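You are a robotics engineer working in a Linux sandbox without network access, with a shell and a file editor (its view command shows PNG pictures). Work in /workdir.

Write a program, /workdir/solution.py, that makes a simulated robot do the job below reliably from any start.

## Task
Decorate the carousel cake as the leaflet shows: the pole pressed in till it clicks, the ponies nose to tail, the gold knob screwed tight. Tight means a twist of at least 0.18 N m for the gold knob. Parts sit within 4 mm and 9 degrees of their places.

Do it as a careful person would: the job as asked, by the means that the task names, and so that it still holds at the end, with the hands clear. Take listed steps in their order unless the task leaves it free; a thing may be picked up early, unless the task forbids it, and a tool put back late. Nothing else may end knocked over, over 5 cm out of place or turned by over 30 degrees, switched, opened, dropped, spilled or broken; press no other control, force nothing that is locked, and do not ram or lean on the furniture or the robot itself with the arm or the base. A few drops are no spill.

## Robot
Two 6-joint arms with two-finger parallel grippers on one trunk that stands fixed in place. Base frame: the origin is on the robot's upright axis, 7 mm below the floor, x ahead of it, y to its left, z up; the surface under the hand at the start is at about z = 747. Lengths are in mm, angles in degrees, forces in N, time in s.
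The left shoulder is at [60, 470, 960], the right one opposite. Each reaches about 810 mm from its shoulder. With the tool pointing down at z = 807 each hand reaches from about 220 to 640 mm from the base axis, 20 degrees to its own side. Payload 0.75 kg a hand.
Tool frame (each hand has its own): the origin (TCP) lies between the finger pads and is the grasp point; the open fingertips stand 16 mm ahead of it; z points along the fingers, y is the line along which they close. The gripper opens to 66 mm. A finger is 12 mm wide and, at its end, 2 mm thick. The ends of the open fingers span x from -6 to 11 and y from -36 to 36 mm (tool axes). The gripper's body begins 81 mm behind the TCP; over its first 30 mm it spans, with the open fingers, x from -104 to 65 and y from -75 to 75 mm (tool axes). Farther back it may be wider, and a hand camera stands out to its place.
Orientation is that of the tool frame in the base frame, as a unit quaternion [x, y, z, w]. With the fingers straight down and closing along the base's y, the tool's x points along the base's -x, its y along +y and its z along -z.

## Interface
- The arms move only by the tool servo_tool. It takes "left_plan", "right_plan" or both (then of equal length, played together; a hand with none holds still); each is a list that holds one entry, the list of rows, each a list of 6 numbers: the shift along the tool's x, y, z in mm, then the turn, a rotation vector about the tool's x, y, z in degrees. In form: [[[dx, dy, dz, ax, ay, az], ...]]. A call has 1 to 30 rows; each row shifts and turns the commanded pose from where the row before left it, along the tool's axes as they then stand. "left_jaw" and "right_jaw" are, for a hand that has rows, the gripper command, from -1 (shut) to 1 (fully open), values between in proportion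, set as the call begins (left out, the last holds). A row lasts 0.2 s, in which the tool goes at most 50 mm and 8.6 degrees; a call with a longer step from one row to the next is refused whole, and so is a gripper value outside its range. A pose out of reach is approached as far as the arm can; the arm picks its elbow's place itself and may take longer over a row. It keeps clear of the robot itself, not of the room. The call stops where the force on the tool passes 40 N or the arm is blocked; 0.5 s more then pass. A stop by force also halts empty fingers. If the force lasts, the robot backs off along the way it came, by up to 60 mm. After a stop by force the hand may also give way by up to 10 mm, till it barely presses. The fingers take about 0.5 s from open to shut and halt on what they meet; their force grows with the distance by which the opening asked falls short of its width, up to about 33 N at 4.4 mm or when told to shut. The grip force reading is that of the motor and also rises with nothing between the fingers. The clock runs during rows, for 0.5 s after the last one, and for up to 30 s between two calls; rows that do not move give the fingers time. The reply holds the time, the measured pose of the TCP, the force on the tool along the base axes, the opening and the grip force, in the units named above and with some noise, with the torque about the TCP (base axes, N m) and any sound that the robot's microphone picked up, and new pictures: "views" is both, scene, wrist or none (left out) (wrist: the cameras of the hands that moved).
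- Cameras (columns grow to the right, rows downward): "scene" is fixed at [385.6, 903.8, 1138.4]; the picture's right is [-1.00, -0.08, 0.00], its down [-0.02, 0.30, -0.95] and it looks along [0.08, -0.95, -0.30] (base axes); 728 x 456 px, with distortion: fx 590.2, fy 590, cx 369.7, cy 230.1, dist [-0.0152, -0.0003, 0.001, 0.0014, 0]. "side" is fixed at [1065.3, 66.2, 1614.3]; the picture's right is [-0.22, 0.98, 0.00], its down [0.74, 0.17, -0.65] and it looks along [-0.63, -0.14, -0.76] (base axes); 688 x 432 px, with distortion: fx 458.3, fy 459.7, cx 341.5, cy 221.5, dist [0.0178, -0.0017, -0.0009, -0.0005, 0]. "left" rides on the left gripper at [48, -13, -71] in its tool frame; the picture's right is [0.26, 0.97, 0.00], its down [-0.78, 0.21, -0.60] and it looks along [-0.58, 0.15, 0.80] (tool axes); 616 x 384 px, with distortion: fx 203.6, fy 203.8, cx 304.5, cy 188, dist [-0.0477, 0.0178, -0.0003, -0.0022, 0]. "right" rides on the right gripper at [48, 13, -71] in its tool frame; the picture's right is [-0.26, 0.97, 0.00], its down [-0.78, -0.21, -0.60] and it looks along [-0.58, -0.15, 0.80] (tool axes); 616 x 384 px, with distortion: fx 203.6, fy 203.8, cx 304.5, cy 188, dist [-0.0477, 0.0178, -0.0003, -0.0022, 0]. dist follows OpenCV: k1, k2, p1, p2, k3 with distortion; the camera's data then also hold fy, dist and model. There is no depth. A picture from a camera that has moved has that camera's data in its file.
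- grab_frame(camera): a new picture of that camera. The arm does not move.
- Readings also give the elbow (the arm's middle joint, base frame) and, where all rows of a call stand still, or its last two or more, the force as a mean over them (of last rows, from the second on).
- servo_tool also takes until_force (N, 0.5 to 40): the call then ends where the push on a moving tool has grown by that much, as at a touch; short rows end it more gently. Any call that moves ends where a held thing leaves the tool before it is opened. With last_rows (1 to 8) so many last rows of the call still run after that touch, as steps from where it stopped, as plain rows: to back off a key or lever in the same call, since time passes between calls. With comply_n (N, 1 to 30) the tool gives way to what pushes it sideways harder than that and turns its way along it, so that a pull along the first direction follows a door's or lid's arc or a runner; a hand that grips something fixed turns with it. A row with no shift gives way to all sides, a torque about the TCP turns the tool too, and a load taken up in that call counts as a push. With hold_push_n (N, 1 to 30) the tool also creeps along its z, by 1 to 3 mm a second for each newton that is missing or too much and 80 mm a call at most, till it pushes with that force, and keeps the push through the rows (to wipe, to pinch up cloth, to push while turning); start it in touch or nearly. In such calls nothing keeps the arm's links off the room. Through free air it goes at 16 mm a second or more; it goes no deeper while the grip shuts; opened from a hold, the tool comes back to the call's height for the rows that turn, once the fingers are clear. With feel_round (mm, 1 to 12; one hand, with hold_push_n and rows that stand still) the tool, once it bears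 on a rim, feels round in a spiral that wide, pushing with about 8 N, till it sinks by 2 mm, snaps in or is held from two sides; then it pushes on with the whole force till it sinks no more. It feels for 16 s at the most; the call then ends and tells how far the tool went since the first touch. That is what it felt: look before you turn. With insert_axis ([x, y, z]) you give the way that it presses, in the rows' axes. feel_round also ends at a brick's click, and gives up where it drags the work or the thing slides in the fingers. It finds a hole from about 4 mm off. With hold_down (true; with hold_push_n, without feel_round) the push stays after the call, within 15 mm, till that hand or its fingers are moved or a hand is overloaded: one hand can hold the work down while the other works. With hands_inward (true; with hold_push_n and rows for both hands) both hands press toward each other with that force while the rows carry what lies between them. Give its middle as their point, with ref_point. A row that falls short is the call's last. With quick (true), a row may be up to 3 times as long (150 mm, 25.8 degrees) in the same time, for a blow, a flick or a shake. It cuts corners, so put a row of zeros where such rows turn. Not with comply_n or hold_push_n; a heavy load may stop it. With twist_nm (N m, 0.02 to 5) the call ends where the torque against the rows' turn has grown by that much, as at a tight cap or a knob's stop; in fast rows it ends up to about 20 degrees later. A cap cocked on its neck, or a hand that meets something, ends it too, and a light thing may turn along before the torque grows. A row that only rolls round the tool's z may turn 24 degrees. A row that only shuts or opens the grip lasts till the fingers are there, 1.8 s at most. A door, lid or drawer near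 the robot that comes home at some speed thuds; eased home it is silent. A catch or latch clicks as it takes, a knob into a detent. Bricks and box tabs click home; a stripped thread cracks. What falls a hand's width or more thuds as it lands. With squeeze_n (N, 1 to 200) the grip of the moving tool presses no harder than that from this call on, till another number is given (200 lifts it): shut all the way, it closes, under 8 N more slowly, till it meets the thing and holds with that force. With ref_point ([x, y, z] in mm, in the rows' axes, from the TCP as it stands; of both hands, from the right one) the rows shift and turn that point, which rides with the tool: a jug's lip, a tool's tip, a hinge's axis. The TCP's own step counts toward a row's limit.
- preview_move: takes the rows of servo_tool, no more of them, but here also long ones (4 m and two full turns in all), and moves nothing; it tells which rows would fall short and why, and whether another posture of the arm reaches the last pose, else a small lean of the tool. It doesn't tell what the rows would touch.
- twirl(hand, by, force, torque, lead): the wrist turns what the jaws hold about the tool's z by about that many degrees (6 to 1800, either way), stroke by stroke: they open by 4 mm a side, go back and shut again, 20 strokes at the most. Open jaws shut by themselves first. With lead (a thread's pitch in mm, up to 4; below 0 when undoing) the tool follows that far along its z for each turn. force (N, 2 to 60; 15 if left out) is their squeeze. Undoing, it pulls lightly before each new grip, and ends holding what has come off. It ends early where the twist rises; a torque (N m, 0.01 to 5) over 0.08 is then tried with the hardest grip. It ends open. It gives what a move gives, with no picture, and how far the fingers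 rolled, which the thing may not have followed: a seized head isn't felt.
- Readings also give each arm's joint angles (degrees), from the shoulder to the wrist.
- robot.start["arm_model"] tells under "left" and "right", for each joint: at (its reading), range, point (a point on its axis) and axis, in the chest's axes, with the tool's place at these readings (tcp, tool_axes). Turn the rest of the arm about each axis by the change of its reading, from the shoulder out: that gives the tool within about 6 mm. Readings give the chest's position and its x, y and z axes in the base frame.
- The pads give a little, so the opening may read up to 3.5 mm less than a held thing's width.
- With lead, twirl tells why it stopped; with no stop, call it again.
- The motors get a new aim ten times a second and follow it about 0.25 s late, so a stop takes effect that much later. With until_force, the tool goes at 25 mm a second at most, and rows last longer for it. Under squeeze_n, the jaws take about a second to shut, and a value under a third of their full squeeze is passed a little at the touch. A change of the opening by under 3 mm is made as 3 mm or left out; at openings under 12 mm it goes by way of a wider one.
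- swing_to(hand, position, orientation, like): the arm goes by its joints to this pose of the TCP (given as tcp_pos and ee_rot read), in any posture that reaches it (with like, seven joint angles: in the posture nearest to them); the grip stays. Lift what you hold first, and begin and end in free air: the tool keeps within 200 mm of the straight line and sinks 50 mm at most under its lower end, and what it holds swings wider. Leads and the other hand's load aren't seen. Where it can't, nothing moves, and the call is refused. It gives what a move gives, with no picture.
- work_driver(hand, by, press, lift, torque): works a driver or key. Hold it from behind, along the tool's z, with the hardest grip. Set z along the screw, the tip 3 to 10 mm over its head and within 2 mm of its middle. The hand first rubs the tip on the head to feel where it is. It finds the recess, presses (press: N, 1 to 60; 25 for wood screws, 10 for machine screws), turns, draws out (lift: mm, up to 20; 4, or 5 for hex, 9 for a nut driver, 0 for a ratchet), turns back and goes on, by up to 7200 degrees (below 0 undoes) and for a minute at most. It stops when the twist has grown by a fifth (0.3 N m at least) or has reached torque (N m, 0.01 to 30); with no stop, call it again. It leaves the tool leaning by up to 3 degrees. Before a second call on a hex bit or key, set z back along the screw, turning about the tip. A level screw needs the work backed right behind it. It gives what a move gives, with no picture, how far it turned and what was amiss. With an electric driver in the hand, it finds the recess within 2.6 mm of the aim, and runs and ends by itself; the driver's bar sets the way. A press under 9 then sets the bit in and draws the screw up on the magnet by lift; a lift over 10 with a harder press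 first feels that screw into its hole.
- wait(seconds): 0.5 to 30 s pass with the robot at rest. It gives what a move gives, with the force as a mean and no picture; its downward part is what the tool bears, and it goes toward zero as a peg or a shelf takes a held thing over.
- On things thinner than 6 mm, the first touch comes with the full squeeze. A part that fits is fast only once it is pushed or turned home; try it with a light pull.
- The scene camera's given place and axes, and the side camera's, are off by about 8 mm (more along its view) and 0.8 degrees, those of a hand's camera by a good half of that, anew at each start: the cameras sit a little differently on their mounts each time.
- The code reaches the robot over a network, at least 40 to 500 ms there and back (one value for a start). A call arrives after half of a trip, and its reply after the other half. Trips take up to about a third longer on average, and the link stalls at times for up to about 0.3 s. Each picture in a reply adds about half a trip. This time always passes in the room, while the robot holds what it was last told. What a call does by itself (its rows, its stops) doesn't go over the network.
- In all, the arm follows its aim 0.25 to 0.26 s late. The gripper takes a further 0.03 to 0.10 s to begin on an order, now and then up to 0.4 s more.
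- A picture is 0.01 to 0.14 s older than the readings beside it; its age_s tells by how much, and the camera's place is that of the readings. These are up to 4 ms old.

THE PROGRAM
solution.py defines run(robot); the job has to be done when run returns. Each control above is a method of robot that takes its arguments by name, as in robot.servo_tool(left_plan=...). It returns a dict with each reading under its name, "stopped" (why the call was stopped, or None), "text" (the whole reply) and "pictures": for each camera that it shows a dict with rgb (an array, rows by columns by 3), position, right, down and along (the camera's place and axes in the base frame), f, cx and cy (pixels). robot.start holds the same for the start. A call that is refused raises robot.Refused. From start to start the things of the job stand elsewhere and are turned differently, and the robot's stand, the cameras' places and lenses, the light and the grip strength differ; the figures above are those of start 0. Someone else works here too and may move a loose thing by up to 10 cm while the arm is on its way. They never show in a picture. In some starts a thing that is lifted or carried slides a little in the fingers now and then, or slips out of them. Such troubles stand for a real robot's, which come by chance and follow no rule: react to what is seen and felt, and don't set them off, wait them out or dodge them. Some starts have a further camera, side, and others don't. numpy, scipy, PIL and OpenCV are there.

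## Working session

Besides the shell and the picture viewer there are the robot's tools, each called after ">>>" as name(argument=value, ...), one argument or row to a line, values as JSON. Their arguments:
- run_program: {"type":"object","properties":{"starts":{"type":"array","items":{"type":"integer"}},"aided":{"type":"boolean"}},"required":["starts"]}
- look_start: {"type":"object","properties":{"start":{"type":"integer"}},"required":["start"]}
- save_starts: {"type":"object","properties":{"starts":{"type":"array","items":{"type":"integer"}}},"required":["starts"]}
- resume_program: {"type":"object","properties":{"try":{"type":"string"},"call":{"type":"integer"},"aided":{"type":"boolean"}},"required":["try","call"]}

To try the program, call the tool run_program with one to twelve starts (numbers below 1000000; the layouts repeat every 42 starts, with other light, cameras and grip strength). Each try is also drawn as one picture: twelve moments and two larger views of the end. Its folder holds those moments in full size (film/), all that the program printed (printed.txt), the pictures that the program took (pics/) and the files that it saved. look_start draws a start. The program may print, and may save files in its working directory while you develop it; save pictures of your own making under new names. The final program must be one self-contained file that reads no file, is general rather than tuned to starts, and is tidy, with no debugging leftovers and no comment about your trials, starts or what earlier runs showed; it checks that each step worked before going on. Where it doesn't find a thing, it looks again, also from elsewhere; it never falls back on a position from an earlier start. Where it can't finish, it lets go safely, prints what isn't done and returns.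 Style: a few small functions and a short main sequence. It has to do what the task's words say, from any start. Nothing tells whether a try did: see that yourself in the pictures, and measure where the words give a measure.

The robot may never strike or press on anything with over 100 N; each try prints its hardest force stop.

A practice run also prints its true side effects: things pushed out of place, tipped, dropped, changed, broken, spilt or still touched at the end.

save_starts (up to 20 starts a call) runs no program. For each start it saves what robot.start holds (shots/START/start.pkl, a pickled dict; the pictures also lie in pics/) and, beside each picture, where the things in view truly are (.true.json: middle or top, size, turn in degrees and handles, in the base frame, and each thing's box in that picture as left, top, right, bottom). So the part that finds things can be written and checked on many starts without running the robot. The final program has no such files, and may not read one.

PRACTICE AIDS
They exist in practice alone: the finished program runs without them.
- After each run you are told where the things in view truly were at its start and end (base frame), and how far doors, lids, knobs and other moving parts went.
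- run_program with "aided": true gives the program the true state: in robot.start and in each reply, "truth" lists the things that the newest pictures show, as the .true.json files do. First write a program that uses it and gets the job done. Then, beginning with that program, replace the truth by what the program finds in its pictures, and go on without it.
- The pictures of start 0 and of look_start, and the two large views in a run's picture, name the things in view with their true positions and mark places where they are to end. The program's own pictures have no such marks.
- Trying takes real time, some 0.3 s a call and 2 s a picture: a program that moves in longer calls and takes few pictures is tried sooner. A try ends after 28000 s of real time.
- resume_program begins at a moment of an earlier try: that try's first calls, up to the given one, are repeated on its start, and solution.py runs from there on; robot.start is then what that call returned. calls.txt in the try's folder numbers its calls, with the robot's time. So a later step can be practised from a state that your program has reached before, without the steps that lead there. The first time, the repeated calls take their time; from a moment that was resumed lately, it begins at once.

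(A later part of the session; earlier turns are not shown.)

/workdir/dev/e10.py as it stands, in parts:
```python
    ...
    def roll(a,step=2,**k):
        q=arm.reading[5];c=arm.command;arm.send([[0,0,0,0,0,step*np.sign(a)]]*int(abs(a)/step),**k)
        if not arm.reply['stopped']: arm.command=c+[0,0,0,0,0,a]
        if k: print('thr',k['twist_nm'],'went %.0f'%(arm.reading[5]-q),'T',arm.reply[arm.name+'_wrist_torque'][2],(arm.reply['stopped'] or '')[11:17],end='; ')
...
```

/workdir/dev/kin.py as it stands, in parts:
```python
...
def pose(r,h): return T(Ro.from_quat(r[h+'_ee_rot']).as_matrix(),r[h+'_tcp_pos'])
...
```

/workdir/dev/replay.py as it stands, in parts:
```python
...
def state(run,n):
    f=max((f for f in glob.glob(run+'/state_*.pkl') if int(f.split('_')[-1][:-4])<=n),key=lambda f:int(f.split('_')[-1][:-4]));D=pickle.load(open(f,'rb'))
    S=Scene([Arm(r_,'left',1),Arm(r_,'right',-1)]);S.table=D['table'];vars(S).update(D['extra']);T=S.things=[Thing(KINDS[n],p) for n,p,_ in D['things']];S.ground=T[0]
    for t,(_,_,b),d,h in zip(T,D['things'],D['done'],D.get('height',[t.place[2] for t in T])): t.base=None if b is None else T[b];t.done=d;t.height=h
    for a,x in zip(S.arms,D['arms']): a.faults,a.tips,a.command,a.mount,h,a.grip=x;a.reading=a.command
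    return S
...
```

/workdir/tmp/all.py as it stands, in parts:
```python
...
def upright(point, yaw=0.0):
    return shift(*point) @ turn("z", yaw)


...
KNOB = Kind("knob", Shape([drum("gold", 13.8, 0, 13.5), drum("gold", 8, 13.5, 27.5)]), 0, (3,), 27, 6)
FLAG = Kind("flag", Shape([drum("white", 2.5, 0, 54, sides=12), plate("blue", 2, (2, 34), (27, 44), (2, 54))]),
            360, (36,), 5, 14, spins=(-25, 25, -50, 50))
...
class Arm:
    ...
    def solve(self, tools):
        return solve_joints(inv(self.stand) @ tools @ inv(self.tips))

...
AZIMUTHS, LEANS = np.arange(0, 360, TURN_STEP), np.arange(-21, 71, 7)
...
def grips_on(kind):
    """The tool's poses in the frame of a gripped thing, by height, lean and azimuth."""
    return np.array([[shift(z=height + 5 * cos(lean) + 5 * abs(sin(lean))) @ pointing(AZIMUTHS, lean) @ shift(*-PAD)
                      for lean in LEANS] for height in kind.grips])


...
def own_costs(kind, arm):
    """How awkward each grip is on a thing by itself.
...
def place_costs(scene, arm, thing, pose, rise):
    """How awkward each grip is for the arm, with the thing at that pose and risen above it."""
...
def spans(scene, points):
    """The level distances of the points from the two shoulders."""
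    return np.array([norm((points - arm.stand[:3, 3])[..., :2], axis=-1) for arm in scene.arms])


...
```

```bash
cd /workdir && cat src/a_*.py src/d_*.py src/g_*.py src/h_*.py
```

```text
"""Decorates the carousel cake as its leaflet shows.

The arms calibrate themselves from their hand cameras, find each part by fitting its shape to the pictures,
set it in place and look whether it sits. Lengths are in mm, angles in degrees, poses are 4x4 matrices.
"""
from contextlib import suppress
from dataclasses import dataclass
from functools import cached_property, lru_cache
from itertools import combinations

import cv2
import numpy as np
from numpy.linalg import inv, norm
from scipy import ndimage
from scipy.spatial import KDTree
from scipy.spatial.transform import Rotation

# ---------------------------------------------------------------- poses and kinematics

UP = np.array([0.0, 0.0, 1.0])
UPPER_ARM, ELBOW_OFFSET, FOREARM, HAND = 300.0, 59.5, 300.0, 199.8
JOINT_LOW = np.array([-120, -60, 26, -150, 12, -166])
JOINT_HIGH = np.array([120, 66, 168, 150, 120, 166])


def sin(angle):
    return np.sin(np.radians(angle))


def cos(angle):
    return np.cos(np.radians(angle))


def atan2(y, x):
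    return np.degrees(np.arctan2(y, x))


def wrap(angle, period=360):
    return (angle + period / 2) % period - period / 2


def unit(vectors):
    return vectors / (norm(vectors, axis=-1, keepdims=True) + 1e-12)


def shift(x=0.0, y=0.0, z=0.0):
    pose = np.eye(4)
    pose[:3, 3] = x, y, z
    return pose


def turn(axis, angle):
    i, j = {"x": (1, 2), "y": (2, 0), "z": (0, 1)}[axis]
    pose = np.tile(np.eye(4), np.shape(angle) + (1, 1))
    pose[..., i, i] = pose[..., j, j] = cos(angle)
    pose[..., j, i], pose[..., i, j] = sin(angle), -sin(angle)
    return pose


def from_row(row):
    """The pose for a shift and a rotation vector."""
    pose = shift(*row[:3])
    pose[:3, :3] = cv2.Rodrigues(np.radians(row[3:6]))[0]
    return pose


def to_row(pose):
    return np.r_[pose[:3, 3], Rotation.from_matrix(pose[:3, :3]).as_rotvec(degrees=True)]


def apply(pose, points):
    return np.asarray(points, float) @ pose[:3, :3].T + pose[:3, 3]


def upright(point, yaw=0.0):
    return shift(*point) @ turn("z", yaw)


def yaw_of(pose):
    return atan2(pose[1, 0], pose[0, 0])


def tilt_of(pose):
    return atan2(norm(pose[:2, 2]), pose[2, 2])


def between(start, end, share):
    return start @ from_row(to_row(inv(start) @ end) * share)


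def camera_pose(picture):
    pose = shift(*picture["position"])
    pose[:3, :3] = Rotation.from_matrix(np.c_[picture["right"], picture["down"], picture["along"]]).as_matrix()
    return pose


def pointing(azimuth, lean, roll=0.0):
    """The tool pointing down, its fingers leaning toward the azimuth."""
    return turn("z", azimuth) @ turn("y", 180 - np.asarray(lean)) @ turn("z", roll)


def link_poses(joints):
    """The poses of the forearm (at the elbow) and of the tool, seen from the shoulder."""
    q = np.moveaxis(np.asarray(joints, float), -1, 0)
    elbow = turn("z", q[0]) @ turn("y", q[1]) @ shift(ELBOW_OFFSET, 0, UPPER_ARM) @ turn("y", q[2]) @ turn("z", q[3])
    return elbow, elbow @ shift(z=FOREARM) @ turn("y", q[4]) @ turn("z", q[5]) @ shift(z=HAND)


def solve_joints(tools):
    """The joint angles for one or many tool poses; NaN where they are out of reach."""
    wrist = tools[..., :3, 3] - HAND * tools[..., :3, 2]
    upper, offset = np.hypot(UPPER_ARM, ELBOW_OFFSET), atan2(ELBOW_OFFSET, UPPER_ARM)
    stretch = ((wrist ** 2).sum(-1) - upper ** 2 - FOREARM ** 2) / (2 * upper * FOREARM)
    bend = np.degrees(np.arccos(np.where(abs(stretch) <= 1, stretch, np.nan)))
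    waist = atan2(wrist[..., 1], wrist[..., 0])
    lift = (atan2(norm(wrist[..., :2], axis=-1), wrist[..., 2]) - offset
            - atan2(FOREARM * sin(bend), upper + FOREARM * stretch))
    rest = np.swapaxes(turn("z", waist) @ turn("y", lift + bend + offset), -1, -2) @ tools
    return np.stack([waist, lift, bend + offset, atan2(rest[..., 1, 2], rest[..., 0, 2]),
                     atan2(norm(rest[..., :2, 2], axis=-1), rest[..., 2, 2]),
                     atan2(rest[..., 2, 1], -rest[..., 2, 0])], -1)


def joint_margin(joints):
    return np.nan_to_num(np.minimum(joints - JOINT_LOW, JOINT_HIGH - joints).min(-1), nan=-99)


def within_reach(tool, reach):
    """The pose, drawn level toward the shoulder as far as the wrist needs to lie within that distance."""
    wrist = tool[:3, 3] - HAND * tool[:3, 2]
    excess = norm(wrist[:2]) - np.sqrt(max(reach ** 2 - wrist[2] ** 2, 0))
    return shift(*-max(excess, 0) * unit(wrist[:2])) @ tool


# ---------------------------------------------------------------- one arm

HOME = np.array([0.0, -25, 115, 0, 75, 0])
JOINT_STIFFNESS = np.array([150, 265, 227, 15, 37, 12])
# How far off the camera's mount (6), the shoulder's mount (6), the joints' zeros (6) and their sag (4) may be.
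FAULT_SPREAD = np.array([6, 6, 10, 0.6, 0.6, 0.6, 1.5, 1.5, 1.5, 0.3, 0.3, 0.01, 1, 1, 1, 3, 3, 3, 0.5, 0.5, 0.5, 0.5])


class Trouble(Exception):
    """A step did not work."""


def joint_error(faults, joints):
    _, lift, bend, roll, pitch, _ = np.moveaxis(joints, -1, 0)
    forearm = sin(lift + bend)
    loads = [sin(lift + 11) + 0.6 * forearm - 1.2, forearm - 1, forearm * sin(roll) * sin(pitch),
             forearm * cos(roll) * cos(pitch) + cos(lift + bend) * sin(pitch)]
    error = np.zeros_like(joints) + faults[12:18]
    error[..., 1:5] += faults[18:] * np.stack(loads, -1)
    return error


def joint_play(joints):
    """How far friction makes each joint trail its command."""
    return np.array([0.25, 0.18 + 0.3 * (sin(joints[1] + 11) + sin(joints[1] + joints[2])), 0.27, 0.05, 0.05, 0.05])


def leverage(joints):
    """How far the tool goes along each axis for a degree of each joint."""
    places = link_poses(joints + np.eye(7, 6) * 0.01)[1][:, :3, 3]
    return (places[:6] - places[6]).T / 0.01


def stretch(start, end, length, angle):
    """Even steps of the joints, in none of which the tool goes or turns farther than that."""
    poses = link_poses(np.linspace(start, end, 9))[1]
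    rows = np.array([to_row(inv(a) @ b) for a, b in zip(poses, poses[1:])])
    steps = 8 * max(norm(rows[:, :3], axis=1).max() / length, norm(rows[:, 3:], axis=1).max() / angle)
    return list(np.linspace(start, end, int(steps) + 2)[1:])


class Arm:
    """Moves one arm in true joint angles, allowing for the faults of its readings and the play in its joints."""

    def __init__(self, robot, name, side):
        self.robot, self.name, self.side = robot, name, side
        self.shoulder, self.tips, self.faults = shift(60, 470 * side, 960), np.eye(4), 0 * FAULT_SPREAD
        self.held, self.grip = None, None   # the thing in the hand, and its pose in the tool's frame
        self.note(robot.start)
        self.command, self.heard = self.reading, ""
        self.mount = inv(self.shoulder @ link_poses(self.reading)[1]) @ camera_pose(robot.start["pictures"][name])

    def note(self, reply):
        joints = np.delete(reply[f"{self.name}_joint angles"], 2) * [-self.side, 1, 1, -self.side, 1, -self.side]
        rounding = reply[f"{self.name}_tcp_pos"] - (self.shoulder @ link_poses(joints)[1])[:3, 3]
        self.reading = joints + np.linalg.pinv(leverage(joints)) @ rounding
        self.opening, self.reply = reply[f"{self.name}_grip_width"], reply

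    def camera_at(self, reading, faults):
        flange = link_poses(reading + joint_error(faults, reading))[1]
        return self.shoulder @ from_row(faults[6:]) @ flange @ self.mount @ from_row(faults)

    @property
    def stand(self):
        return self.shoulder @ from_row(self.faults[6:])

    @property
    def joints(self):
        return self.reading + joint_error(self.faults, self.reading)

    @property
    def tool(self):
        return self.tool_at(self.joints)

    def tool_at(self, joints):
        return self.stand @ link_poses(joints)[1] @ self.tips

    def solve(self, tools):
        return solve_joints(inv(self.stand) @ tools @ inv(self.tips))

    def solve_nearest(self, tool, reach=603):
        return solve_joints(within_reach(inv(self.stand) @ tool @ inv(self.tips), reach))

    def bodies(self, joints, opening, camera=True):
        return [(hand_shape(round(opening), self.side * camera), self.tool_at(joints)),
                (FOREARM_SHAPE, self.stand @ link_poses(joints)[0])]

    def send(self, rows, **options):
        for first in range(0, len(rows), 30):
            plan = [np.round(rows[first:first + 30], 4).tolist()]
            self.note(self.robot.servo_tool(**{f"{self.name}_plan": plan}, **options))
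            self.heard += self.reply.get("heard", "")
            if self.reply["stopped"]:
                self.command = self.reading
                if "torque" in self.reply["stopped"]:
                    return
                raise Trouble(f"the {self.name} arm {self.reply['stopped']}")

    def follow(self, path, push=0.0, **options):
        """Go through these joint angles, the command leading each joint by its play and by a downward push (N).

        Without a push the tool is taken to be in free air, and what it misses its aim by is made up for later.
        """
        path = np.vstack([self.reading, path - joint_error(self.faults, np.array(path))])
        give = -push * np.degrees(np.degrees(leverage(path[-1])[2] / 1000) / JOINT_STIFFNESS)
        commands = [self.command]
        for joints, step in zip(path[1:], np.diff(path, axis=0)):
            commands += stretch(commands[-1], joints + give + joint_play(joints) * np.clip(step / 0.1, -1, 1), 48, 8.3)
        poses = link_poses(commands)[1]
        self.send([to_row(inv(a) @ b) for a, b in zip(poses, poses[1:])], **options)
        if not self.reply["stopped"]:
            self.command = commands[-1] - (0 if push else 0.5) * np.clip(path[-1] - self.reading, -1, 1)

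    def sweep(self, waypoints, **options):
        """Go by the joints from waypoint to waypoint, slowing down at each."""
        path = [self.joints]
        for joints in waypoints:
            path += stretch(path[-1], joints, 38, 7)
            path.insert(-1, 0.25 * path[-2] + 0.75 * joints)
        self.follow(path[1:], **options)

    def glide(self, goal, step=15.0, **options):
        """Take the tool straight to a pose."""
        row = to_row(inv(self.tool) @ goal)
        shares = np.linspace(0, 1, int(max(norm(row[:3]), 2.5 * norm(row[3:])) / step) + 2)[1:]
        self.follow([self.solve_nearest(between(self.tool, goal, share)) for share in shares], **options)

    def settle(self, goal, tolerance, point=(0, 0, 0)):
        """Correct the tool's pose in free air till that point of it is where the goal would have it."""
        for _ in range(7):
            if norm((apply(goal, point) - apply(self.tool, point)) * [1, 1, 0.5]) < tolerance:
                break
            self.glide(goal)

    def jaw(self, opening):
        return {f"{self.name}_jaw": float(np.clip(opening / 33 - 1, -1, 1))}

    def snap(self):
        picture = self.robot.grab_frame(camera=self.name)["pictures"][self.name]
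        self.reading = solve_joints(within_reach(inv(self.shoulder) @ camera_pose(picture) @ inv(self.mount), 605.5))
        return View(picture, self.camera_at(self.reading, self.faults), self.bodies(self.joints, self.opening, False))


# ---------------------------------------------------------------- planning

PAD = np.array([2.25, 0.0, 11.0])
SPARE, HOPELESS, TURN_STEP = 10, 25, 7.5
AZIMUTHS, LEANS = np.arange(0, 360, TURN_STEP), np.arange(-21, 71, 7)


def crowding(bodies, points, table, margin):
    """A cost that is 0 while the bodies keep that margin from the points and the table, and great if they touch."""
    gaps = np.concatenate([np.r_[shape.gaps(apply(inv(pose), points), margin),
                                 min((shape.points @ pose[2, :3]).min() + pose[2, 3] - table, margin)]
                           for shape, pose in bodies])
    return ((1 - gaps / margin) ** 2).sum() + 10 * np.maximum(1 - gaps, 0).sum()


def strain(joints):
    """A cost for joint angles near or past their limits."""
    margin = joint_margin(joints)
    return np.where(margin < 0, np.inf, (np.maximum(20 - margin, 0) / 12) ** 2 + (joints[..., 3] / 150) ** 2)


@lru_cache(maxsize=None)
def grips_on(kind):
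    """The tool's poses in the frame of a gripped thing, by height, lean and azimuth."""
    return np.array([[shift(z=height + 5 * cos(lean) + 5 * abs(sin(lean))) @ pointing(AZIMUTHS, lean) @ shift(*-PAD)
                      for lean in LEANS] for height in kind.grips])


def unseen(arm, tools, point, bodies):
    """For each pose of the tool, whether the point is out of its camera's picture or behind one of the bodies."""
    cameras = tools @ arm.mount
    x, y, z = np.moveaxis(inv(cameras)[..., :3, :] @ [*point, 1], -1, 0)
    hidden, sights = (abs(x) > 1.3 * z) | (abs(y) > 0.78 * z), cameras[..., :3, 3].reshape(-1, 3) - point
    for shape, pose in bodies:
        reach = shape.cast(apply(inv(pose), point), unit(sights) @ pose[:3, :3])[0]
        hidden |= (reach < norm(sights, axis=1)).reshape(z.shape)
    return hidden


@lru_cache(maxsize=None)
def own_costs(kind, arm):
    """How awkward each grip is on a thing by itself.

    A thin thing should not hide its foot and its hole from the camera, nor be turned by the fingers as they shut.
    """
    grips, cloud = grips_on(kind), kind.shape.cloud
    costs, sides = np.zeros(grips.shape[:3]), cloud[norm(cloud[:, :2], axis=1) > kind.width]
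    for index in np.ndindex(costs.shape):
        costs[index] = crowding([(hand_shape(kind.width + SPARE, arm.side), grips[index])], cloud, -np.inf, 12)
        if not kind.stands:
            eye = (grips[index] @ arm.mount)[:3, 3]
            costs[index] += 2 * (kind.shape.cast(eye, unit(np.outer([3, -12], UP) - eye))[0] < norm(eye) - 18).sum()
            costs[index] += 2 * (crowding([(hand_shape(kind.width), grips[index])], sides, -np.inf, 1) > 7)
    return costs - costs.min() + ((LEANS[:, None] - 15) / 60) ** 2 + 0.2 * np.arange(len(grips))[:, None, None]


def place_costs(scene, arm, thing, pose, rise):
    """How awkward each grip is for the arm, with the thing at that pose and risen above it."""
    tools, points = pose @ grips_on(thing.kind), scene.cloud(thing)
    joints, points = arm.solve(tools), points[norm(points - pose[:3, 3], axis=1) < 400]
    costs = np.maximum(strain(joints), strain(arm.solve(shift(z=rise) @ tools)))
    for index in zip(*np.nonzero(costs + own_costs(thing.kind, arm) < HOPELESS)):
        costs[index] += crowding(arm.bodies(joints[index], thing.kind.width + SPARE), points, scene.table, 12)
    return costs


def entry_costs(scene, arm, thing, pose):
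    """A cost for each grip with which the hand would not see the hole or the pin for a thing at that pose."""
    kind, mouth = thing.kind, pose @ shift(z=thing.kind.depth + 2)
    hidden = unseen(arm, mouth @ shift(z=10) @ grips_on(kind), mouth[:3, 3], scene.bodies(thing))
    return hidden * 6 * (kind.depth > 5 and not kind.wide)


def obstacles(scene, arm):
    other = scene.other(arm)
    return np.concatenate([scene.cloud(arm.held)] + [apply(pose, shape.cloud)
                                                     for shape, pose in other.bodies(other.joints, other.opening)])


def travel(scene, arm, goal, opening=None):
    """Go to these joint angles by the route that keeps the hand and its load best clear of everything."""
    points, width = obstacles(scene, arm), opening or arm.opening

    def raised(joints, height):
        tool = arm.tool_at(joints)
        joints = arm.solve_nearest(shift(z=max(scene.table + height - tool[2, 3], 0)) @ tool, 600)
        return np.clip(joints, JOINT_LOW - 3, JOINT_HIGH + 3)

    def cost(route):
        total = 0
        for start, end in zip([arm.joints] + route, route):
            for joints in stretch(start, end, 20, 8):
                load = [(arm.held.kind.shape, arm.tool_at(joints) @ arm.grip)] if arm.held else []
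                total += 0.02 + crowding(arm.bodies(joints, width) + load, points, scene.table, 30)
        return total

    routes = [[raised(arm.joints, height), *detour, raised(goal, height), goal]
              for height in (130, 190, 250, 310, 370, 430) for detour in ([], [raised(HOME, height)])]
    arm.sweep(min([[goal]] + routes, key=cost), **(arm.jaw(opening) if opening else {}))


def free_spots(scene, thing):
    """Poses on the table, clear of everything else, at which a thing can change hands."""
    room = KDTree(scene.cloud(thing)[:, :2]).query(scene.spots[:, :2])[0] - thing.kind.shape.size[0] / 2
    spots, room = scene.spots[room > 12], room[room > 12]
    spans = np.array([norm((spots - arm.stand[:3, 3])[:, :2], axis=1) for arm in scene.arms])
    best = {(np.max(spans + [[bias], [-bias]], axis=0) - 2 * np.minimum(room, 60)).argmin() for bias in (-70, 0, 70)}
    return [upright(spots[index]) for index in best]


def by_yaw(costs):
    """From costs by arm, station, height, lean and azimuth: those by arm, station, yaw of the thing and grip."""
    rolled = [np.roll(costs, -yaw, -1).reshape(2, len(costs[0]), -1) for yaw in range(len(AZIMUTHS))]
    return np.stack(rolled, 2).astype(np.float32)


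def move_costs(costs, entries, own, station, yaw):
    """From a station and yaw of the thing: the cost of one move, by arm, end station, end yaw and grip.

    A move within a station turns the thing where it stands, so the grip must suit every yaw on the way.
    """
    ends, half = costs + entries + 1, len(AZIMUTHS) // 2
    ahead, behind = np.split(np.roll(costs[:, station], -yaw, 1), [half], axis=1)
    arcs = [np.maximum.accumulate(ahead, 1), np.maximum.accumulate(behind[:, ::-1], 1)[:, ::-1]]
    ends[:, station] = np.roll(np.concatenate(arcs, 1) + abs(wrap(AZIMUTHS))[:, None] / 200, yaw, 1)
    return ends + (own + costs[:, station, yaw] + 1.5)[:, None, None]


def best_moves(scene, thing, stations, goal):
    """The least cost of moving a thing from the first station (base, pose) to the goal, and the first move."""
    kind = thing.kind
    own = np.array([own_costs(kind, arm).ravel() for arm in scene.arms], np.float32)
    costs = by_yaw([[place_costs(scene, arm, thing, pose, kind.depth + 6 if number == goal else 25)
                     for number, (_, pose) in enumerate(stations)] for arm in scene.arms])
    entries = by_yaw([[entry_costs(scene, arm, thing, pose) for _, pose in stations] for arm in scene.arms])
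    steps = np.array([[move_costs(costs, entries, own, station, yaw).min((0, 3)) for yaw in range(len(AZIMUTHS))]
                      for station in range(len(stations))])
    remaining = np.full(steps.shape[:2], np.inf)
    remaining[goal, AZIMUTHS % (kind.period or TURN_STEP) == 0] = 0
    for _ in range(3):
        remaining = np.minimum(remaining, (steps + remaining).min((2, 3)))
    yaw = round(yaw_of(inv(stations[0][1]) @ thing.pose) / TURN_STEP)
    total = move_costs(costs, entries, own, 0, yaw) + remaining[..., None]
    arm, station, yaw, grip = np.unravel_index(total.argmin(), total.shape)
    base, pose = stations[station]
    return total.min(), (scene.arms[arm], grips_on(kind).reshape(-1, 4, 4)[grip], base, pose @ turn("z", AZIMUTHS[yaw]))


def next_move(scene, thing, base, goal, relays):
    """Arm, grip, base and pose for the next move of a thing on its way to the goal."""
    stations = [(thing.base, thing.pose)] * (not thing.is_at(goal)) + [(base, goal)]
    cost, move = best_moves(scene, thing, stations, len(stations) - 1)
    if cost > 7:
        spots = [(scene.ground, spot) for spot in free_spots(scene, thing) if thing.kind.stands]
        spots += [(base, base.pose @ seat) for seat in relays]
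        cost, move = best_moves(scene, thing, stations + spots, len(stations) - 1)
    if cost > 2 * HOPELESS:
        raise Trouble(f"no hand can bring the {thing.kind.name} to its place")
    return move
```

```bash
cd /workdir && cat src/b_shapes2.py src/f_*.py
```

```text
@lru_cache(maxsize=None)
def hand_shape(opening, camera_side=0):
    """The fingers, the gripper and the wrist in the tool's frame; with a side, the hand camera too."""
    solids = []
    for side in (-1, 1):
        loops = [rectangle(x0, x1, side * (opening / 2 + inner), side * (opening / 2 + outer), z)
                 for x0, x1, inner, outer, z in ((-3, 7.5, 0, 2.5, 16), (-8.5, 13, 0, 8, 0), (-28, 31, 4, 25, -45),
                                                 (-24, 24, 5, 26, -81))]
        solids += lofted("hand", loops)
    solids += [box("hand", -36, 32, -75, 75, -104, -81), box("hand", -45, 28, -38, 38, -235, -104),
               box("hand", -120, -70, -25, 25, -140, -88), box("hand", -70, -45, -22, 22, -140, -112)]
    if camera_side:
        solids.append(box("hand", 32, 68, -25 * camera_side, -camera_side, -88, -70))
    return Shape(solids, spacing=12)


def lofted(colour, loops):
    return [(colour, low, high) for low, high in zip(loops, loops[1:])]


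def cake_shape():
    solids = [drum("board", 141.5, 0, BOARD, sides=48), drum("grey", 13, 40, 90)]
    section = [(r, 0, z) for r, z in ((22, BOARD), (94, BOARD), (104, 30), (104, 50), (96, 68), (79, 81), (58, 83),
                                      (38, 74), (22, 52))]
    solids += lofted("cake", [apply(turn("z", angle), section) for angle in range(0, 361, 20)])
    for ring in RINGS:
        solids += [drum("ring", 17.7, BOARD, 16.5, at=ring, sides=12),
                   drum("board", 13.1, 16.5, 16.55, at=ring, sides=12)]
    shape = Shape(solids)
    radii = norm(shape.points[:, :2], axis=1)
    shape.sharp = (radii > 105) | (radii < 20) & (shape.points[:, 2] > 65)   # the sponge has no exact outline
    return shape


def deck_shape():
    return Shape([drum("sky", 74, 0, 4, sides=48), drum("sky", 12, 4, 16), drum("hole", 5.5, 16, 16.05)]
                 + [drum("gold", 7.1, 4, 17, at=socket, sides=16) for socket in SOCKETS])


def canopy_shape():
    solids = [drum("white", 78, 0, 7.5, sides=32), drum("white", 78, 7.5, 21.7, 12, sides=32),
              drum("white", 12, 21.7, 36), drum("hole", 5.5, 36, 36.05)]
    section = [[12.05, 0, 21.75], [78.05, 0, 7.55], [78.05, 0, 0], [12.05, 0, 0]]
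    for stripe in range(0, 360, 45):
        solids += lofted("red", [apply(turn("z", stripe + angle), section) for angle in (0, 11.25, 22.5)])
    return Shape(solids)


def pony_shape():
    return Shape([
        drum("gold", 2.45, 0, 80, sides=12),
        plate("sugar", 11, (-16, 42.5), (-12.4, 46.4), (8.5, 46.2), (12, 42.5), (12.6, 35), (9.4, 33), (-12, 32.8),
              (-14.8, 35)),
        plate("sugar", 8.3, (-15.2, 35.8), (-9.6, 31.7), (-15.7, 24.1), (-18.6, 25.1)),
        plate("sugar", 8.3, (8.1, 32.1), (13.3, 35.1), (17.2, 26.8), (15, 25.2)),
        plate("sugar", 8.1, (4, 45.3), (12.8, 40), (16, 55), (12, 59.8)),
        plate("sugar", 8.1, (12.8, 61.3), (21.7, 51.3), (20.2, 48), (12.8, 52.8)),
        plate("red", 11.9, (-6.7, 47), (4.4, 47), (3.3, 39), (-5.5, 39)),
        plate("brown", 5, (-15.7, 45.4), (-21.2, 42), (-20.8, 33.7), (-14.9, 34.5)),
        plate("brown", 5, (2.7, 47), (8.5, 58.5), (11.5, 58.5), (6, 47))])


def holder_shape(x, y, height, holes, radius):
    return Shape([box("wood", -x, x, -y, y, 0, height)]
                 + [drum("hole", radius, height, height + 0.05, at=hole, sides=12) for hole in holes], spacing=3)


def meringue_shape(colour):
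    return Shape(lofted(colour, [circle(r, z, 16) for r, z in ((11, 0), (12, 7), (11.1, 15), (6.2, 22), (0.8, 29))]))


@dataclass(eq=False)
class Kind:
    """A sort of thing, and how it is handled. Its frame has the origin at the middle of its foot."""
    name: str
    shape: Shape
    period: float = 0       # the least turn after which it looks the same; 0 if it is round
    grips: tuple = ()       # the heights down to which the fingertips may reach to grip it, the best first
    width: float = 0        # its width there
    depth: float = 0        # how far it goes into or onto its place
    squeeze: float = 200
    spins: tuple = ()       # turns to try when it is looked for, since it spins easily

    @property
    def stands(self):
        """Whether it can stand on the bare table."""
        return self.width > 20

    @property
    def wide(self):
        """Whether it hides what is under it from the hand that holds it."""
        return self.shape.size[0] > 100


FINGERTIPS = Shape([("finger", rectangle(-3, 7.5, side * 33, side * 35.5, 16),
                     rectangle(-5.7, 10.2, side * 33, side * 38.2, 8)) for side in (-1, 1)], spacing=0.7)
FOREARM_SHAPE = Shape([box("hand", -30, 30, -35, 35, -30, FOREARM + 25)], spacing=15)
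BOARD = 12.0
RINGS = circle(122.4, BOARD, 8, phase=22.5)
SOCKETS = circle(54, 4, 6)
PONY_SEATS = [upright(socket, 60 * number + 90) for number, socket in enumerate(SOCKETS)]
RACK_HOLES = [(x, y, 4) for x in (-28, 28) for y in (78, 0, -78)]
BLOCK_HOLES = circle(28, 4, 2)

PLINTH = Kind("robot's plinth", Shape([box("hand", 110, 190, -600, 600, 790, 835)], spacing=10))
CAKE = Kind("cake", cake_shape(), 45, (77,), 26)
LEAFLET = Kind("leaflet", Shape([plate("white", 422, (0, 0), (154, 267), (157, 265), (4, 0))], spacing=6), 360)
RACK = Kind("rack", holder_shape(48, 108.5, 19, RACK_HOLES, 3), 180)
BLOCK = Kind("block", holder_shape(55, 26, 31, BLOCK_HOLES, 3), 180)
PINK_MERINGUE = Kind("pink meringue", meringue_shape("pink"), 0, (5.5,), 24, 3, 5)
YELLOW_MERINGUE = Kind("yellow meringue", meringue_shape("yellow"), 0, (5.5,), 24, 3, 5)
POLE = Kind("pole", Shape([drum("white", 5, 0, 170), drum("white", 12, 22, 34)]), 0, (37,), 10, 22)
DECK = Kind("deck", deck_shape(), 60, (6.5,), 24, 136, spins=(-15, 15, 30))
BARREL = Kind("barrel", Shape([drum("white", 15, 0, 72), drum("hole", 5.5, -0.05, 72.05)]
                              + [drum("gold", 15.1, z - 1.3, z + 1.3) for z in (6.5, 36, 65.5)]), 0, (50, 36), 30, 120)
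PINK_PONY = Kind("pink pony", pony_shape(), 360, (64,), 5, 13)
WHITE_PONY = Kind("white pony", pony_shape(), 360, (64,), 5, 13)
CANOPY = Kind("canopy", canopy_shape(), 45, (24,), 24, 48, spins=(-15, 15))
KNOB = Kind("knob", Shape([drum("gold", 13.8, 0, 13.5), drum("gold", 8, 13.5, 27.5)]), 0, (3,), 27, 6)
FLAG = Kind("flag", Shape([drum("white", 2.5, 0, 54, sides=12), plate("blue", 2, (2, 34), (27, 44), (2, 54))]),
            360, (36,), 5, 14, spins=(-25, 25, -50, 50))

KIT = ([CAKE, LEAFLET, DECK, CANOPY, RACK, BLOCK, BARREL, KNOB, POLE, FLAG]
       + [PINK_PONY, WHITE_PONY] * 3 + [PINK_MERINGUE, YELLOW_MERINGUE] * 4)
PONIES = WHITE_PONY, PINK_PONY
HOLES = {POLE: {BLOCK: BLOCK_HOLES + 5 * UP}, FLAG: {BLOCK: BLOCK_HOLES},
         **dict.fromkeys(PONIES, {RACK: RACK_HOLES, DECK: SOCKETS})}


# ---------------------------------------------------------------- finding the things

GRID = 4.0
CLEARLY_SEEN, FAINTLY_SEEN = 0.58, 0.36
REDNESS = np.array([0, 1, -1])
WORK_AREA = (170, -820), (960, 680)


@dataclass(eq=False)
class Thing:
    kind: Kind
    pose: np.ndarray
    base: "Thing" = None    # what it stands in or on
    height: float = 0.0     # at which its foot rests there
    lost: bool = False
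    done: bool = False

    @property
    def place(self):
        return self.pose[:3, 3]

    def is_at(self, pose):
        """Whether it stands there, however it is turned. A thing that goes in deep is centred by its place."""
        error = inv(pose) @ self.pose
        return norm(error[:3, 3]) < (7 if self.kind.depth > 5 else 3.5) and tilt_of(error) < 12

    def turn_to(self, pose):
        """The least turn after which it looks as it would at that pose."""
        return wrap(yaw_of(inv(self.pose) @ pose), self.kind.period or 1)

    def pose_like(self, pose):
        """Of the poses at which it looks as it does now, the one nearest to that pose."""
        return self.pose @ turn("z", yaw_of(inv(self.pose) @ pose) - self.turn_to(pose))


class Mosaic:
    """The views laid together from above: how much each spot at a height over the table has a colour."""

    def __init__(self, views, known, table, low, high):
        self.masks, self.layers = {view: view.uncovered(known) for view in views}, {}
        self.grid = np.dstack(np.meshgrid(*map(np.arange, low, high, (GRID, GRID)), table, indexing="ij"))

    def layer(self, height, colour):
        if (height, colour) not in self.layers:
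            total, count = 0.0, 0.7
            for view, mask in self.masks.items():
                pixels = view.project(self.grid + height * UP).astype(np.float32)
                tones = view.tones(pixels)
                weight = cv2.remap(mask, pixels, None, cv2.INTER_NEAREST) * (1 - likeness(tones, COLOUR["hand"]))
                total, count = total + weight * likeness(tones, colour) ** 2, count + weight
            self.layers[height, colour] = total / count
        return self.layers[height, colour]

    def match(self, shape, pose):
        """For each spot, how much more the shape's colours show within its outline than round it."""
        points, colours = shape.top_view(pose, GRID)
        met, rise = np.isfinite(points[..., 2]), 8 * (1 + shape.radius // 100)
        distance, nearest = ndimage.distance_transform_edt(~met, return_indices=True)
        heights, colours = np.round(points[..., 2][tuple(nearest)] / rise) * rise, colours[tuple(nearest)]
        marks, halo = met & (colours != COLOUR["unknown"]), ~met & (distance < 3.5)
        kernel = (marks / marks.sum() - halo / halo.sum()).astype(np.float32)
        return sum(cv2.filter2D(self.layer(height, colour), -1, kernel * (heights == height) * (colours == colour))
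                   for height, colour in set(zip(heights[marks], colours[marks])))

    def candidates(self, shape, postures, count):
        """The likeliest poses of the shape."""
        scores = np.array([self.match(shape, pose) for pose in postures])
        best = scores.max(0)
        for _ in range(count):
            i, j = np.unravel_index(best.argmax(), best.shape)
            yield shift(*self.grid[i, j]) @ postures[scores[:, i, j].argmax()]
            best[norm(self.grid - self.grid[i, j], axis=-1) < 20] = 0

    def table_spots(self):
        """Points on the table top, well inside its edges."""
        patches = ndimage.label(ndimage.binary_opening(self.layer(0, COLOUR["table"]) > 0.4, iterations=2))[0]
        cells = np.argwhere(patches.T == np.bincount(patches[patches > 0]).argmax())
        top = cv2.fillConvexPoly(np.zeros(patches.shape, np.uint8), cv2.convexHull(cells.astype(np.int32)), 1)
        return self.grid[::3, ::3][ndimage.binary_erosion(top, iterations=8)[::3, ::3]]


def postures(kind):
    """The ways in which a thing may stand on the table, and those in which it may lie there."""
    standing = [] if kind in HOLES else [np.eye(4)]
    lying = [turn("x", roll) @ shift(z=-kind.shape.middle[2]) for roll in (90, -90)[:1 + bool(kind.period)]]
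    lying = [shift(z=kind.shape.size[1] / 2) @ pose for pose in lying if kind.grips and not kind.wide]
    step = min(30, 900 / kind.shape.radius) + 3
    return ([turn("z", yaw) @ pose for pose in standing for yaw in np.arange(0, kind.period or 1, step)],
            [turn("z", yaw) @ pose for pose in lying for yaw in np.arange(0, 360, step / 2)])


class Scene:
    """Where the arms, the table and the things on it are."""

    def __init__(self, arms):
        self.arms, self.ground, self.table, self.spots = arms, Thing(PLINTH, np.eye(4)), 742.0, None
        self.things = [self.ground] + [Thing(kind, np.eye(4), lost=True) for kind in KIT]

    def __getitem__(self, kind):
        return next(thing for thing in self.things if thing.kind is kind)

    def on(self, base):
        return [thing for thing in self.things if thing.base is base]

    def bodies(self, *but):
        return [(thing.kind.shape, thing.pose) for thing in self.things if not thing.lost and thing not in but]

    def other(self, arm):
        return self.arms[arm is self.arms[0]]

    def cloud(self, *but):
        return np.concatenate([apply(pose, shape.cloud) for shape, pose in self.bodies(*but)])

    def look(self, arm):
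        view, other = arm.snap(), self.other(arm)
        view.blockers += other.bodies(other.joints, other.opening)
        if arm.held:
            self.move(arm.held, arm.tool @ arm.grip)
        return view

    def locate(self, thing, views, spread, frame=None):
        """Correct a thing's pose from the views, if need be by a wider search. False if they do not show it."""
        start, others, needed = thing.pose, self.bodies(thing), FAINTLY_SEEN
        for spin, scale in [(spin, 1) for spin in (0, *thing.kind.spins)] + [(0, 2.5)]:
            if scale == 1 or needed < CLEARLY_SEEN + 0.1:
                pose, seen = fit_shape(thing.kind.shape, start @ turn("z", spin), np.multiply(spread, scale), views,
                                       others, self.table, frame)
                if seen > needed:
                    self.move(thing, pose)
                    needed = seen + 0.1
        return needed > FAINTLY_SEEN

    def move(self, thing, pose):
        """Give a thing a new pose; what stands on it goes along."""
        for other in self.on(thing):
            self.move(other, pose @ inv(thing.pose) @ other.pose)
        thing.pose = pose

    def put(self, thing, base, seat):
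        """Note that a thing is at this pose in the frame of its base."""
        self.move(thing, base.pose @ seat)
        thing.base, thing.height, thing.lost = base, base.height + seat[2, 3], False

    def vacant(self, thing, pose):
        middle = apply(pose, thing.kind.shape.middle)
        return all(norm(apply(other, shape.middle) - middle) > 12 for shape, other in self.bodies(thing))

    def best_fit(self, thing, poses, spread, views):
        """The best of the fits that begin at these poses; None unless the views bear it out."""
        fits = [fit_shape(thing.kind.shape, pose, spread, views, self.bodies(thing), self.table)
                for pose in poses if self.vacant(thing, pose)]
        fits = [(pose, seen) for pose, seen in fits
                if seen > CLEARLY_SEEN and self.vacant(thing, pose) and right_tint(thing.kind, pose, views)]
        return max(fits, key=lambda fit: fit[1])[0] if fits else None

    def try_poses(self, thing, base, poses, spread, views):
        pose = self.best_fit(thing, poses, spread, views) if thing.lost else None
        if pose is not None:
            self.put(thing, base, inv(base.pose) @ pose)


def right_tint(kind, pose, views):
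    """False for a pony at whose pose the views show sugar of the other colour."""
    if kind not in PONIES:
        return True
    points = apply(pose, [[(-11, 0, 41), (8, 0, 38), (11, 0, 49), (15, 0, 55)]])
    tones = np.concatenate([view.tones(view.project(points))[view.shows(view.project(points))] for view in views])
    pink = np.average(tones @ REDNESS, weights=likeness(tones, COLOUR["sugar"]) ** 2) > 0.12
    return pink == (kind is PINK_PONY)


def search_holes(scene, thing, views):
    spread = [1.5, 1.5, 1, 2.5, 2.5, 20 * bool(thing.kind.period)]
    for kind, holes in HOLES[thing.kind].items():
        for hole in holes:
            poses = [scene[kind].pose @ upright(hole, yaw + 30) for yaw in np.arange(0, thing.kind.period or 1, 60)]
            scene.try_poses(thing, scene[kind], poses, spread, views)


def search_table(scene, thing, views):
    kind, mosaic = thing.kind, Mosaic(views, scene.bodies(), scene.table, *WORK_AREA)
    spreads = [5, 5, 8 if kind is CAKE else 1.5, 0, 0, 5 * bool(kind.period)], [5, 5, 1.5, 3, 3, 5]
    for poses, spread in zip(postures(kind), spreads):
        if thing.lost and poses:
            scene.try_poses(thing, scene.ground, mosaic.candidates(kind.shape, poses, 6), spread, views)


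def search_cake(scene, views):
    """Find the cake, keeping its rings' numbers, and take the table's height from it."""
    cake, before = scene[CAKE], scene[CAKE].pose
    search_table(scene, cake, views)
    if not cake.lost:
        scene.move(cake, cake.pose_like(before))
        scene.table = cake.place[2]
        scene.spots = Mosaic(views, [], scene.table, *WORK_AREA).table_spots()


def search(scene, views):
    """Look in the views for the things that are lost. Gives those that still are."""
    if scene[CAKE].lost:
        search_cake(scene, views)
    for thing in scene.things:
        if thing.lost and thing.kind in HOLES:
            search_holes(scene, thing, views)
        if thing.lost and thing.kind is not CAKE:
            search_table(scene, thing, views)
    return [thing for thing in scene.things if thing.lost]


def saddle_misfit(scene, pose, views):
    """With the deck at this pose, how badly the red saddles of the ponies set on it agree with the views."""
    scene.move(scene[DECK], pose)
    bodies = scene.bodies(*[pony for pony in scene.on(scene[DECK]) if not pony.done])
    region, misfit = np.mgrid[-9:9:3, -9:10:3, 39:50:5].reshape(3, -1).T, 0
    points = np.array([apply(pose @ seat, region) for seat in PONY_SEATS])
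    for view in views:
        pixels, colours = view.project(points), trace(view, bodies, points.reshape(-1, 3), scene.table)[1]
        seen, expected = (np.sqrt((red & view.shows(pixels)).sum(1) + 1) for red in
                          (view.tones(pixels) @ REDNESS > 0.4, colours.reshape(6, -1) == COLOUR["red"]))
        misfit += (np.where(seen < expected, 1, 0.08) * (seen - expected) ** 2).sum()   # other things are red too
    return misfit


def follow_deck(scene, views):
    """See by the ponies on it whether the deck has spun on by whole sockets."""
    start = scene[DECK].pose
    spin = min(range(-180, 180, 60),
               key=lambda angle: saddle_misfit(scene, start @ turn("z", angle), views) + np.sqrt(abs(angle) / 2))
    scene.move(scene[DECK], start @ turn("z", spin))
```

```bash
cd /workdir && cat dev/ed.py dev/replay.py dev/p4.py dev/judge.py build.sh lg; grep -h "STROKE" runs/042*/log.txt | awk '{print $3,$5,$6}' | sort | uniq -c | sort -k2 | head -60; grep -l "out of reach" runs/04*/* 2>/dev/null | head; grep -h "out of reach" runs/042*29/log.txt | cut -c1-300 | head -5
```

```text
def sub(p,a,b):
    import glob;p=glob.glob('/workdir/'+p)[0];s=open(p).read();assert s.count(a)==1,(p,a,s.count(a));open(p,'w').write(s.replace(a,b))
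import sys,os;sys.path.insert(0,'/workdir')
from dev.lib import *
import dev.lib as L
KINDS={k.name:k for k in vars(L).values() if isinstance(k,Kind)}
def rundir(r): return glob.glob(f'/workdir/runs/{r}')[0]
def view(run,n):
    f,c,lens,pose,B,o1,o2,side=pickle.load(open(f'{run}/view/{n:04d}.pkl','rb'));rgb=np.ascontiguousarray(cv2.imread(f'{run}/view/{n:04d}.png')[::-1,::-1,::-1])
    return View(dict(rgb=rgb,f=f[0],fy=f[1],cx=c[0]+.5,cy=c[1]+.5,dist=lens),pose,zip([hand_shape(round(o1)),FOREARM_SHAPE,hand_shape(round(o2),side),FOREARM_SHAPE],B))
src=open('/workdir/dev/hook.py').read();exec(src[src.index('def overlay'):src.index('def _locate')])
class R_: pass
r_=R_();r_.start=pickle.load(open('/workdir/shots/0/start.pkl','rb'))
def state(run,n):
    f=max((f for f in glob.glob(run+'/state_*.pkl') if int(f.split('_')[-1][:-4])<=n),key=lambda f:int(f.split('_')[-1][:-4]));D=pickle.load(open(f,'rb'))
    S=Scene([Arm(r_,'left',1),Arm(r_,'right',-1)]);S.table=D['table'];vars(S).update(D['extra']);T=S.things=[Thing(KINDS[n],p) for n,p,_ in D['things']];S.ground=T[0]
    for t,(_,_,b),d,h in zip(T,D['things'],D['done'],D.get('height',[t.place[2] for t in T])): t.base=None if b is None else T[b];t.done=d;t.height=h
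    for a,x in zip(S.arms,D['arms']): a.faults,a.tips,a.command,a.mount,h,a.grip=x;a.reading=a.command
    return S
def at_fit(run,n,k=0):
    S=state(run,n);snap,i,V,spread,frame,S.table=pickle.load(open(sorted(glob.glob(f'{run}/fit/{n:04d}_????.pkl'))[k],'rb'))
    for t,(_,p) in zip(S.things,snap): t.pose=p
    return S,S.things[i],[view(run,v) for v in V],spread,frame
import sys;sys.path.insert(0,'.')
from dev.replay import *
COST=[0];_B=L.best_moves
def bm(*a): r=_B(*a);COST[0]=r[0];return r
L.best_moves=bm
def bring(S,t,base,seat,relays=(),fasten=None):
    o='';G=base.pose@seat
    for n in range(5):
        try: arm,grip,b,pose=L.next_move(S,t,base,G,relays)
        except Trouble: o+='FAIL%.0f'%COST[0];break
        if n==0: o+='%.0f'%COST[0]
        sw=t.is_at(pose);o+=(arm.name[0] if sw else arm.name[0].upper())+'%d'%round(180-tilt_of(grip))
        g=np.abs(grips_on(t.kind)-grip).sum((-1,-2))<1e-6
        if not sw and entry_costs(S,arm,t,pose)[g].any(): o+='!'
        o+='(%.0f)'%own_costs(t.kind,arm)[g][0]
        S.put(t,b,inv(b.pose)@pose)
        if t.is_at(G) and abs(t.turn_to(G))<4: break
    S.put(t,base,seat);t.done=True;print(t.kind.name[:4]+':'+o,end=' ',flush=True)
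L.bring=bring
for r in sys.argv[1:]:
    run=rundir(r);N=sorted(int(f.split('_')[-1][:-4]) for f in glob.glob(run+'/state_*'))
    S=next(S for S in (state(run,n) for n in N) if sum(t.done for t in S.things)==8);t0=time.time();print(r,end=' ')
    S.arms[0].heard='snap'
    L.set_pole(S);L.set_deck(S);L.set_barrel(S);L.set_ponies(S);L.set_canopy(S);bring(S,S[KNOB],S[CANOPY],shift(z=41));L.set_flag(S);print('%.0fs'%(time.time()-t0))
import pickle,sys,glob,numpy as np
w=lambda a,p=360:(a+p/2)%p-p/2
for run in sorted(glob.glob('runs/'+sys.argv[1])):
    T=pickle.load(open(run+'/truth_end.pkl','rb'));g=lambda n:[t for t in T if n in t['name']]
    if not g('deck'): print(run,'no deck');continue
    d=g('deck')[0];c=g('cake')[0];s=f"{run[5:]} deck {w(d['yaw']-c['yaw'],60):.0f}/{d['tilt']} "
    for n in('canopy','flag'):
        for t in g(n): s+=f"{n} {w(t['yaw']-(c['yaw'] if n=='canopy' else w(c['yaw'],90)-90),45 if n=='canopy' else 360):.0f}/{t['tilt']} z{t['centre'][2]-c['centre'][2]:.0f} "
    s+='| ponies(yaw/tilt fwd,out)'
    for t in g('pony'):
        r=np.subtract(t['centre'],d['centre']);a=np.degrees(np.arctan2(r[1],r[0]));k=a-w(a-d['yaw'],60)
        s+=f" {w(t['yaw']-k-90):.0f}/{t['tilt']}({np.hypot(*r[:2])*np.sin(np.radians(a-k)):.0f},{np.hypot(*r[:2])-54:.0f})"
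    s+=' | mer'
    for t in g('meringue'):
        r=np.subtract(t['centre'],c['centre']);a=np.degrees(np.arctan2(r[1],r[0]));k=np.radians(a-w(a-c['yaw']-22.5,45))
        s+=f" {np.hypot(r[0]-122.4*np.cos(k),r[1]-122.4*np.sin(k)):.0f}/{t['tilt']}"
    print(s)
#!/bin/bash
# build.sh [extra files]: solution.py = src/*.py + extras
cd /workdir; cat $(LC_ALL=C ls src/*.py) "$@" > solution.py; python -m py_compile solution.py && wc -l solution.py
#!/bin/bash
# lg RUN [from] [to] [grep -v pattern]
awk -F'[][]' -v a=${2:-0} -v b=${3:-99999} '$2>=a && $2<=b' /workdir/runs/$1/log.txt | grep -Ev "locate .* 20 seen [0-9.]+  d |STATE|${4:-FOUND}" | sed -E 's/ +/ /g; s/\[ /[/g; s/ \]/]/g; s/([0-9]\.[0-9])[0-9]+([] ])/\1\2/g' | cut -c1-150
      5 left 42 127.5
     27 left 49 127.5
     11 left 56 127.5
      6 right 0 322.5
      5 right 0 330.0
     13 right 14 330.0
      1 right 35 112.5
      1 right 35 150.0
      1 right 42 105.0
      1 right 42 120.0
      6 right 42 127.5
     22 right 42 150.0
      3 right 49 120.0
      9 right 49 127.5
      4 right 49 150.0
      8 right 49 157.5
runs/040_start21/solution.py
runs/041_start21/solution.py
runs/042_start2/solution.py
runs/042_start23/solution.py
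runs/042_start24/solution.py
runs/042_start25/solution.py
runs/042_start26/solution.py
runs/042_start27/solution.py
runs/042_start28/solution.py
runs/042_start29/log.txt
[838] REPLY servo_tool {'left hand out of reach, approached as far as the arm can': "row 3 (row 3: the arm can't take that pose from this posture; short by 6.0 mm and 2.0 degrees)"} None
[842] REPLY servo_tool {'left hand out of reach, approached as far as the arm can': "row 3 (row 3: the arm can't take that pose from this posture; short by 5.0 mm and 6.0 degrees)"} None
[843] REPLY servo_tool {'left hand out of reach, approached as far as the arm can': "row 1 (row 1: the arm can't take that pose from this posture; short by 10.0 mm and 6.0 degrees)"} None
[860] REPLY servo_tool {'left hand out of reach, approached as far as the arm can': 'row 15 (row 15: the arm is stretched; short by 21.0 mm and 2.0 degrees)'} None
[862] REPLY servo_tool {'left hand out of reach, approached as far as the arm can': 'row 1 (row 1: the arm is stretched; short by 41.0 mm and 4.0 degrees)'} None
```

```bash
cd /workdir && grep -c "out of reach" runs/03[5-9]*/log.txt runs/042*/log.txt | grep -v ":0"; cat > tmp/st.py <<'E'
import sys;sys.path.insert(0,'.')
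from dev.replay import *
for run in sorted(glob.glob('runs/042*')+glob.glob('runs/035*')):
    S=state(run,9999)
    if not S[KNOB].done: continue
    knob=S[KNOB];knob.pose=upright(knob.place);S[FLAG].lost=True
    costs=np.array([own_costs(KNOB,a)+place_costs(S,a,knob,knob.pose,10) for a in S.arms])
    J=np.array([a.solve(knob.pose@grips_on(KNOB)) for a in S.arms])
    o=f'{run[5:]} spans {spans(S,knob.place).round()}'
    for p,e in((0,0),(22,0),(28,0),(22,30),(28,32)):
        ok=(costs<3.5)&(J[...,4]>p)&(J[...,2]>e)
        steps=np.cumprod([np.roll(ok,s,-1) for s in range(48)],axis=0).sum(0);i=np.unravel_index(steps.argmax(),steps.shape)
        JJ=np.array([J[i[:3]][(i[3]-k)%48] for k in range(steps.max())])
        o+=f' | l{LEANS[i[2]]} {(steps.max()-1)*7.5:.0f} p{JJ[:,4].min():.0f} e{JJ[:,2].min():.0f}'
    print(o)
E
python tmp/st.py
```

```text
runs/036_start21/log.txt:1
runs/042_start29/log.txt:9
035_start12 spans [587. 632.] | l35 142 p45 e34 | l35 142 p45 e34 | l35 142 p45 e34 | l35 142 p45 e34 | l35 142 p45 e34
035_start14 spans [654. 542.] | l0 322 p96 e40 | l0 322 p96 e40 | l0 322 p96 e40 | l0 322 p96 e40 | l0 322 p96 e40
035_start17 spans [638. 591.] | l35 142 p44 e31 | l35 142 p44 e31 | l35 142 p44 e31 | l35 142 p44 e31 | l42 142 p32 e38
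035_start18 spans [654. 520.] | l-7 322 p82 e33 | l-7 322 p82 e33 | l-7 322 p82 e33 | l-7 322 p82 e33 | l-7 322 p82 e33
035_start19 spans [664. 494.] | l-14 330 p66 e39 | l-14 330 p66 e39 | l-14 330 p66 e39 | l-14 330 p66 e39 | l-14 330 p66 e39
035_start20 spans [605. 609.] | l49 142 p20 e31 | l42 135 p32 e33 | l42 135 p32 e33 | l42 135 p32 e33 | l42 135 p32 e33
035_start21 spans [649. 540.] | l0 322 p98 e38 | l0 322 p98 e38 | l0 322 p98 e38 | l0 322 p98 e38 | l0 322 p98 e38
035_start22 spans [697. 555.] | l7 180 p86 e31 | l7 180 p86 e31 | l7 180 p86 e31 | l7 180 p86 e31 | l7 172 p86 e33
042_start2 spans [769. 477.] | l-14 330 p67 e46 | l-14 330 p67 e46 | l-14 330 p67 e46 | l-14 330 p67 e46 | l-14 330 p67 e46
042_start23 spans [678. 586.] | l42 150 p33 e32 | l42 150 p33 e32 | l42 150 p33 e32 | l42 150 p33 e32 | l42 142 p33 e34
042_start24 spans [618. 629.] | l49 128 p23 e38 | l49 128 p23 e38 | l42 120 p35 e33 | l49 128 p23 e38 | l42 120 p35 e33
042_start26 spans [685. 540.] | l0 322 p95 e41 | l0 322 p95 e41 | l0 322 p95 e41 | l0 322 p95 e41 | l0 322 p95 e41
042_start27 spans [681. 578.] | l49 158 p19 e31 | l35 150 p42 e35 | l35 150 p42 e35 | l35 150 p42 e35 | l35 150 p42 e35
042_start28 spans [645. 615.] | l49 128 p22 e39 | l42 120 p34 e39 | l42 120 p34 e39 | l42 120 p34 e39 | l42 120 p34 e39
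042_start29 spans [617. 615.] | l49 128 p25 e36 | l49 128 p25 e36 | l42 120 p37 e31 | l49 128 p25 e36 | l42 120 p37 e33
```

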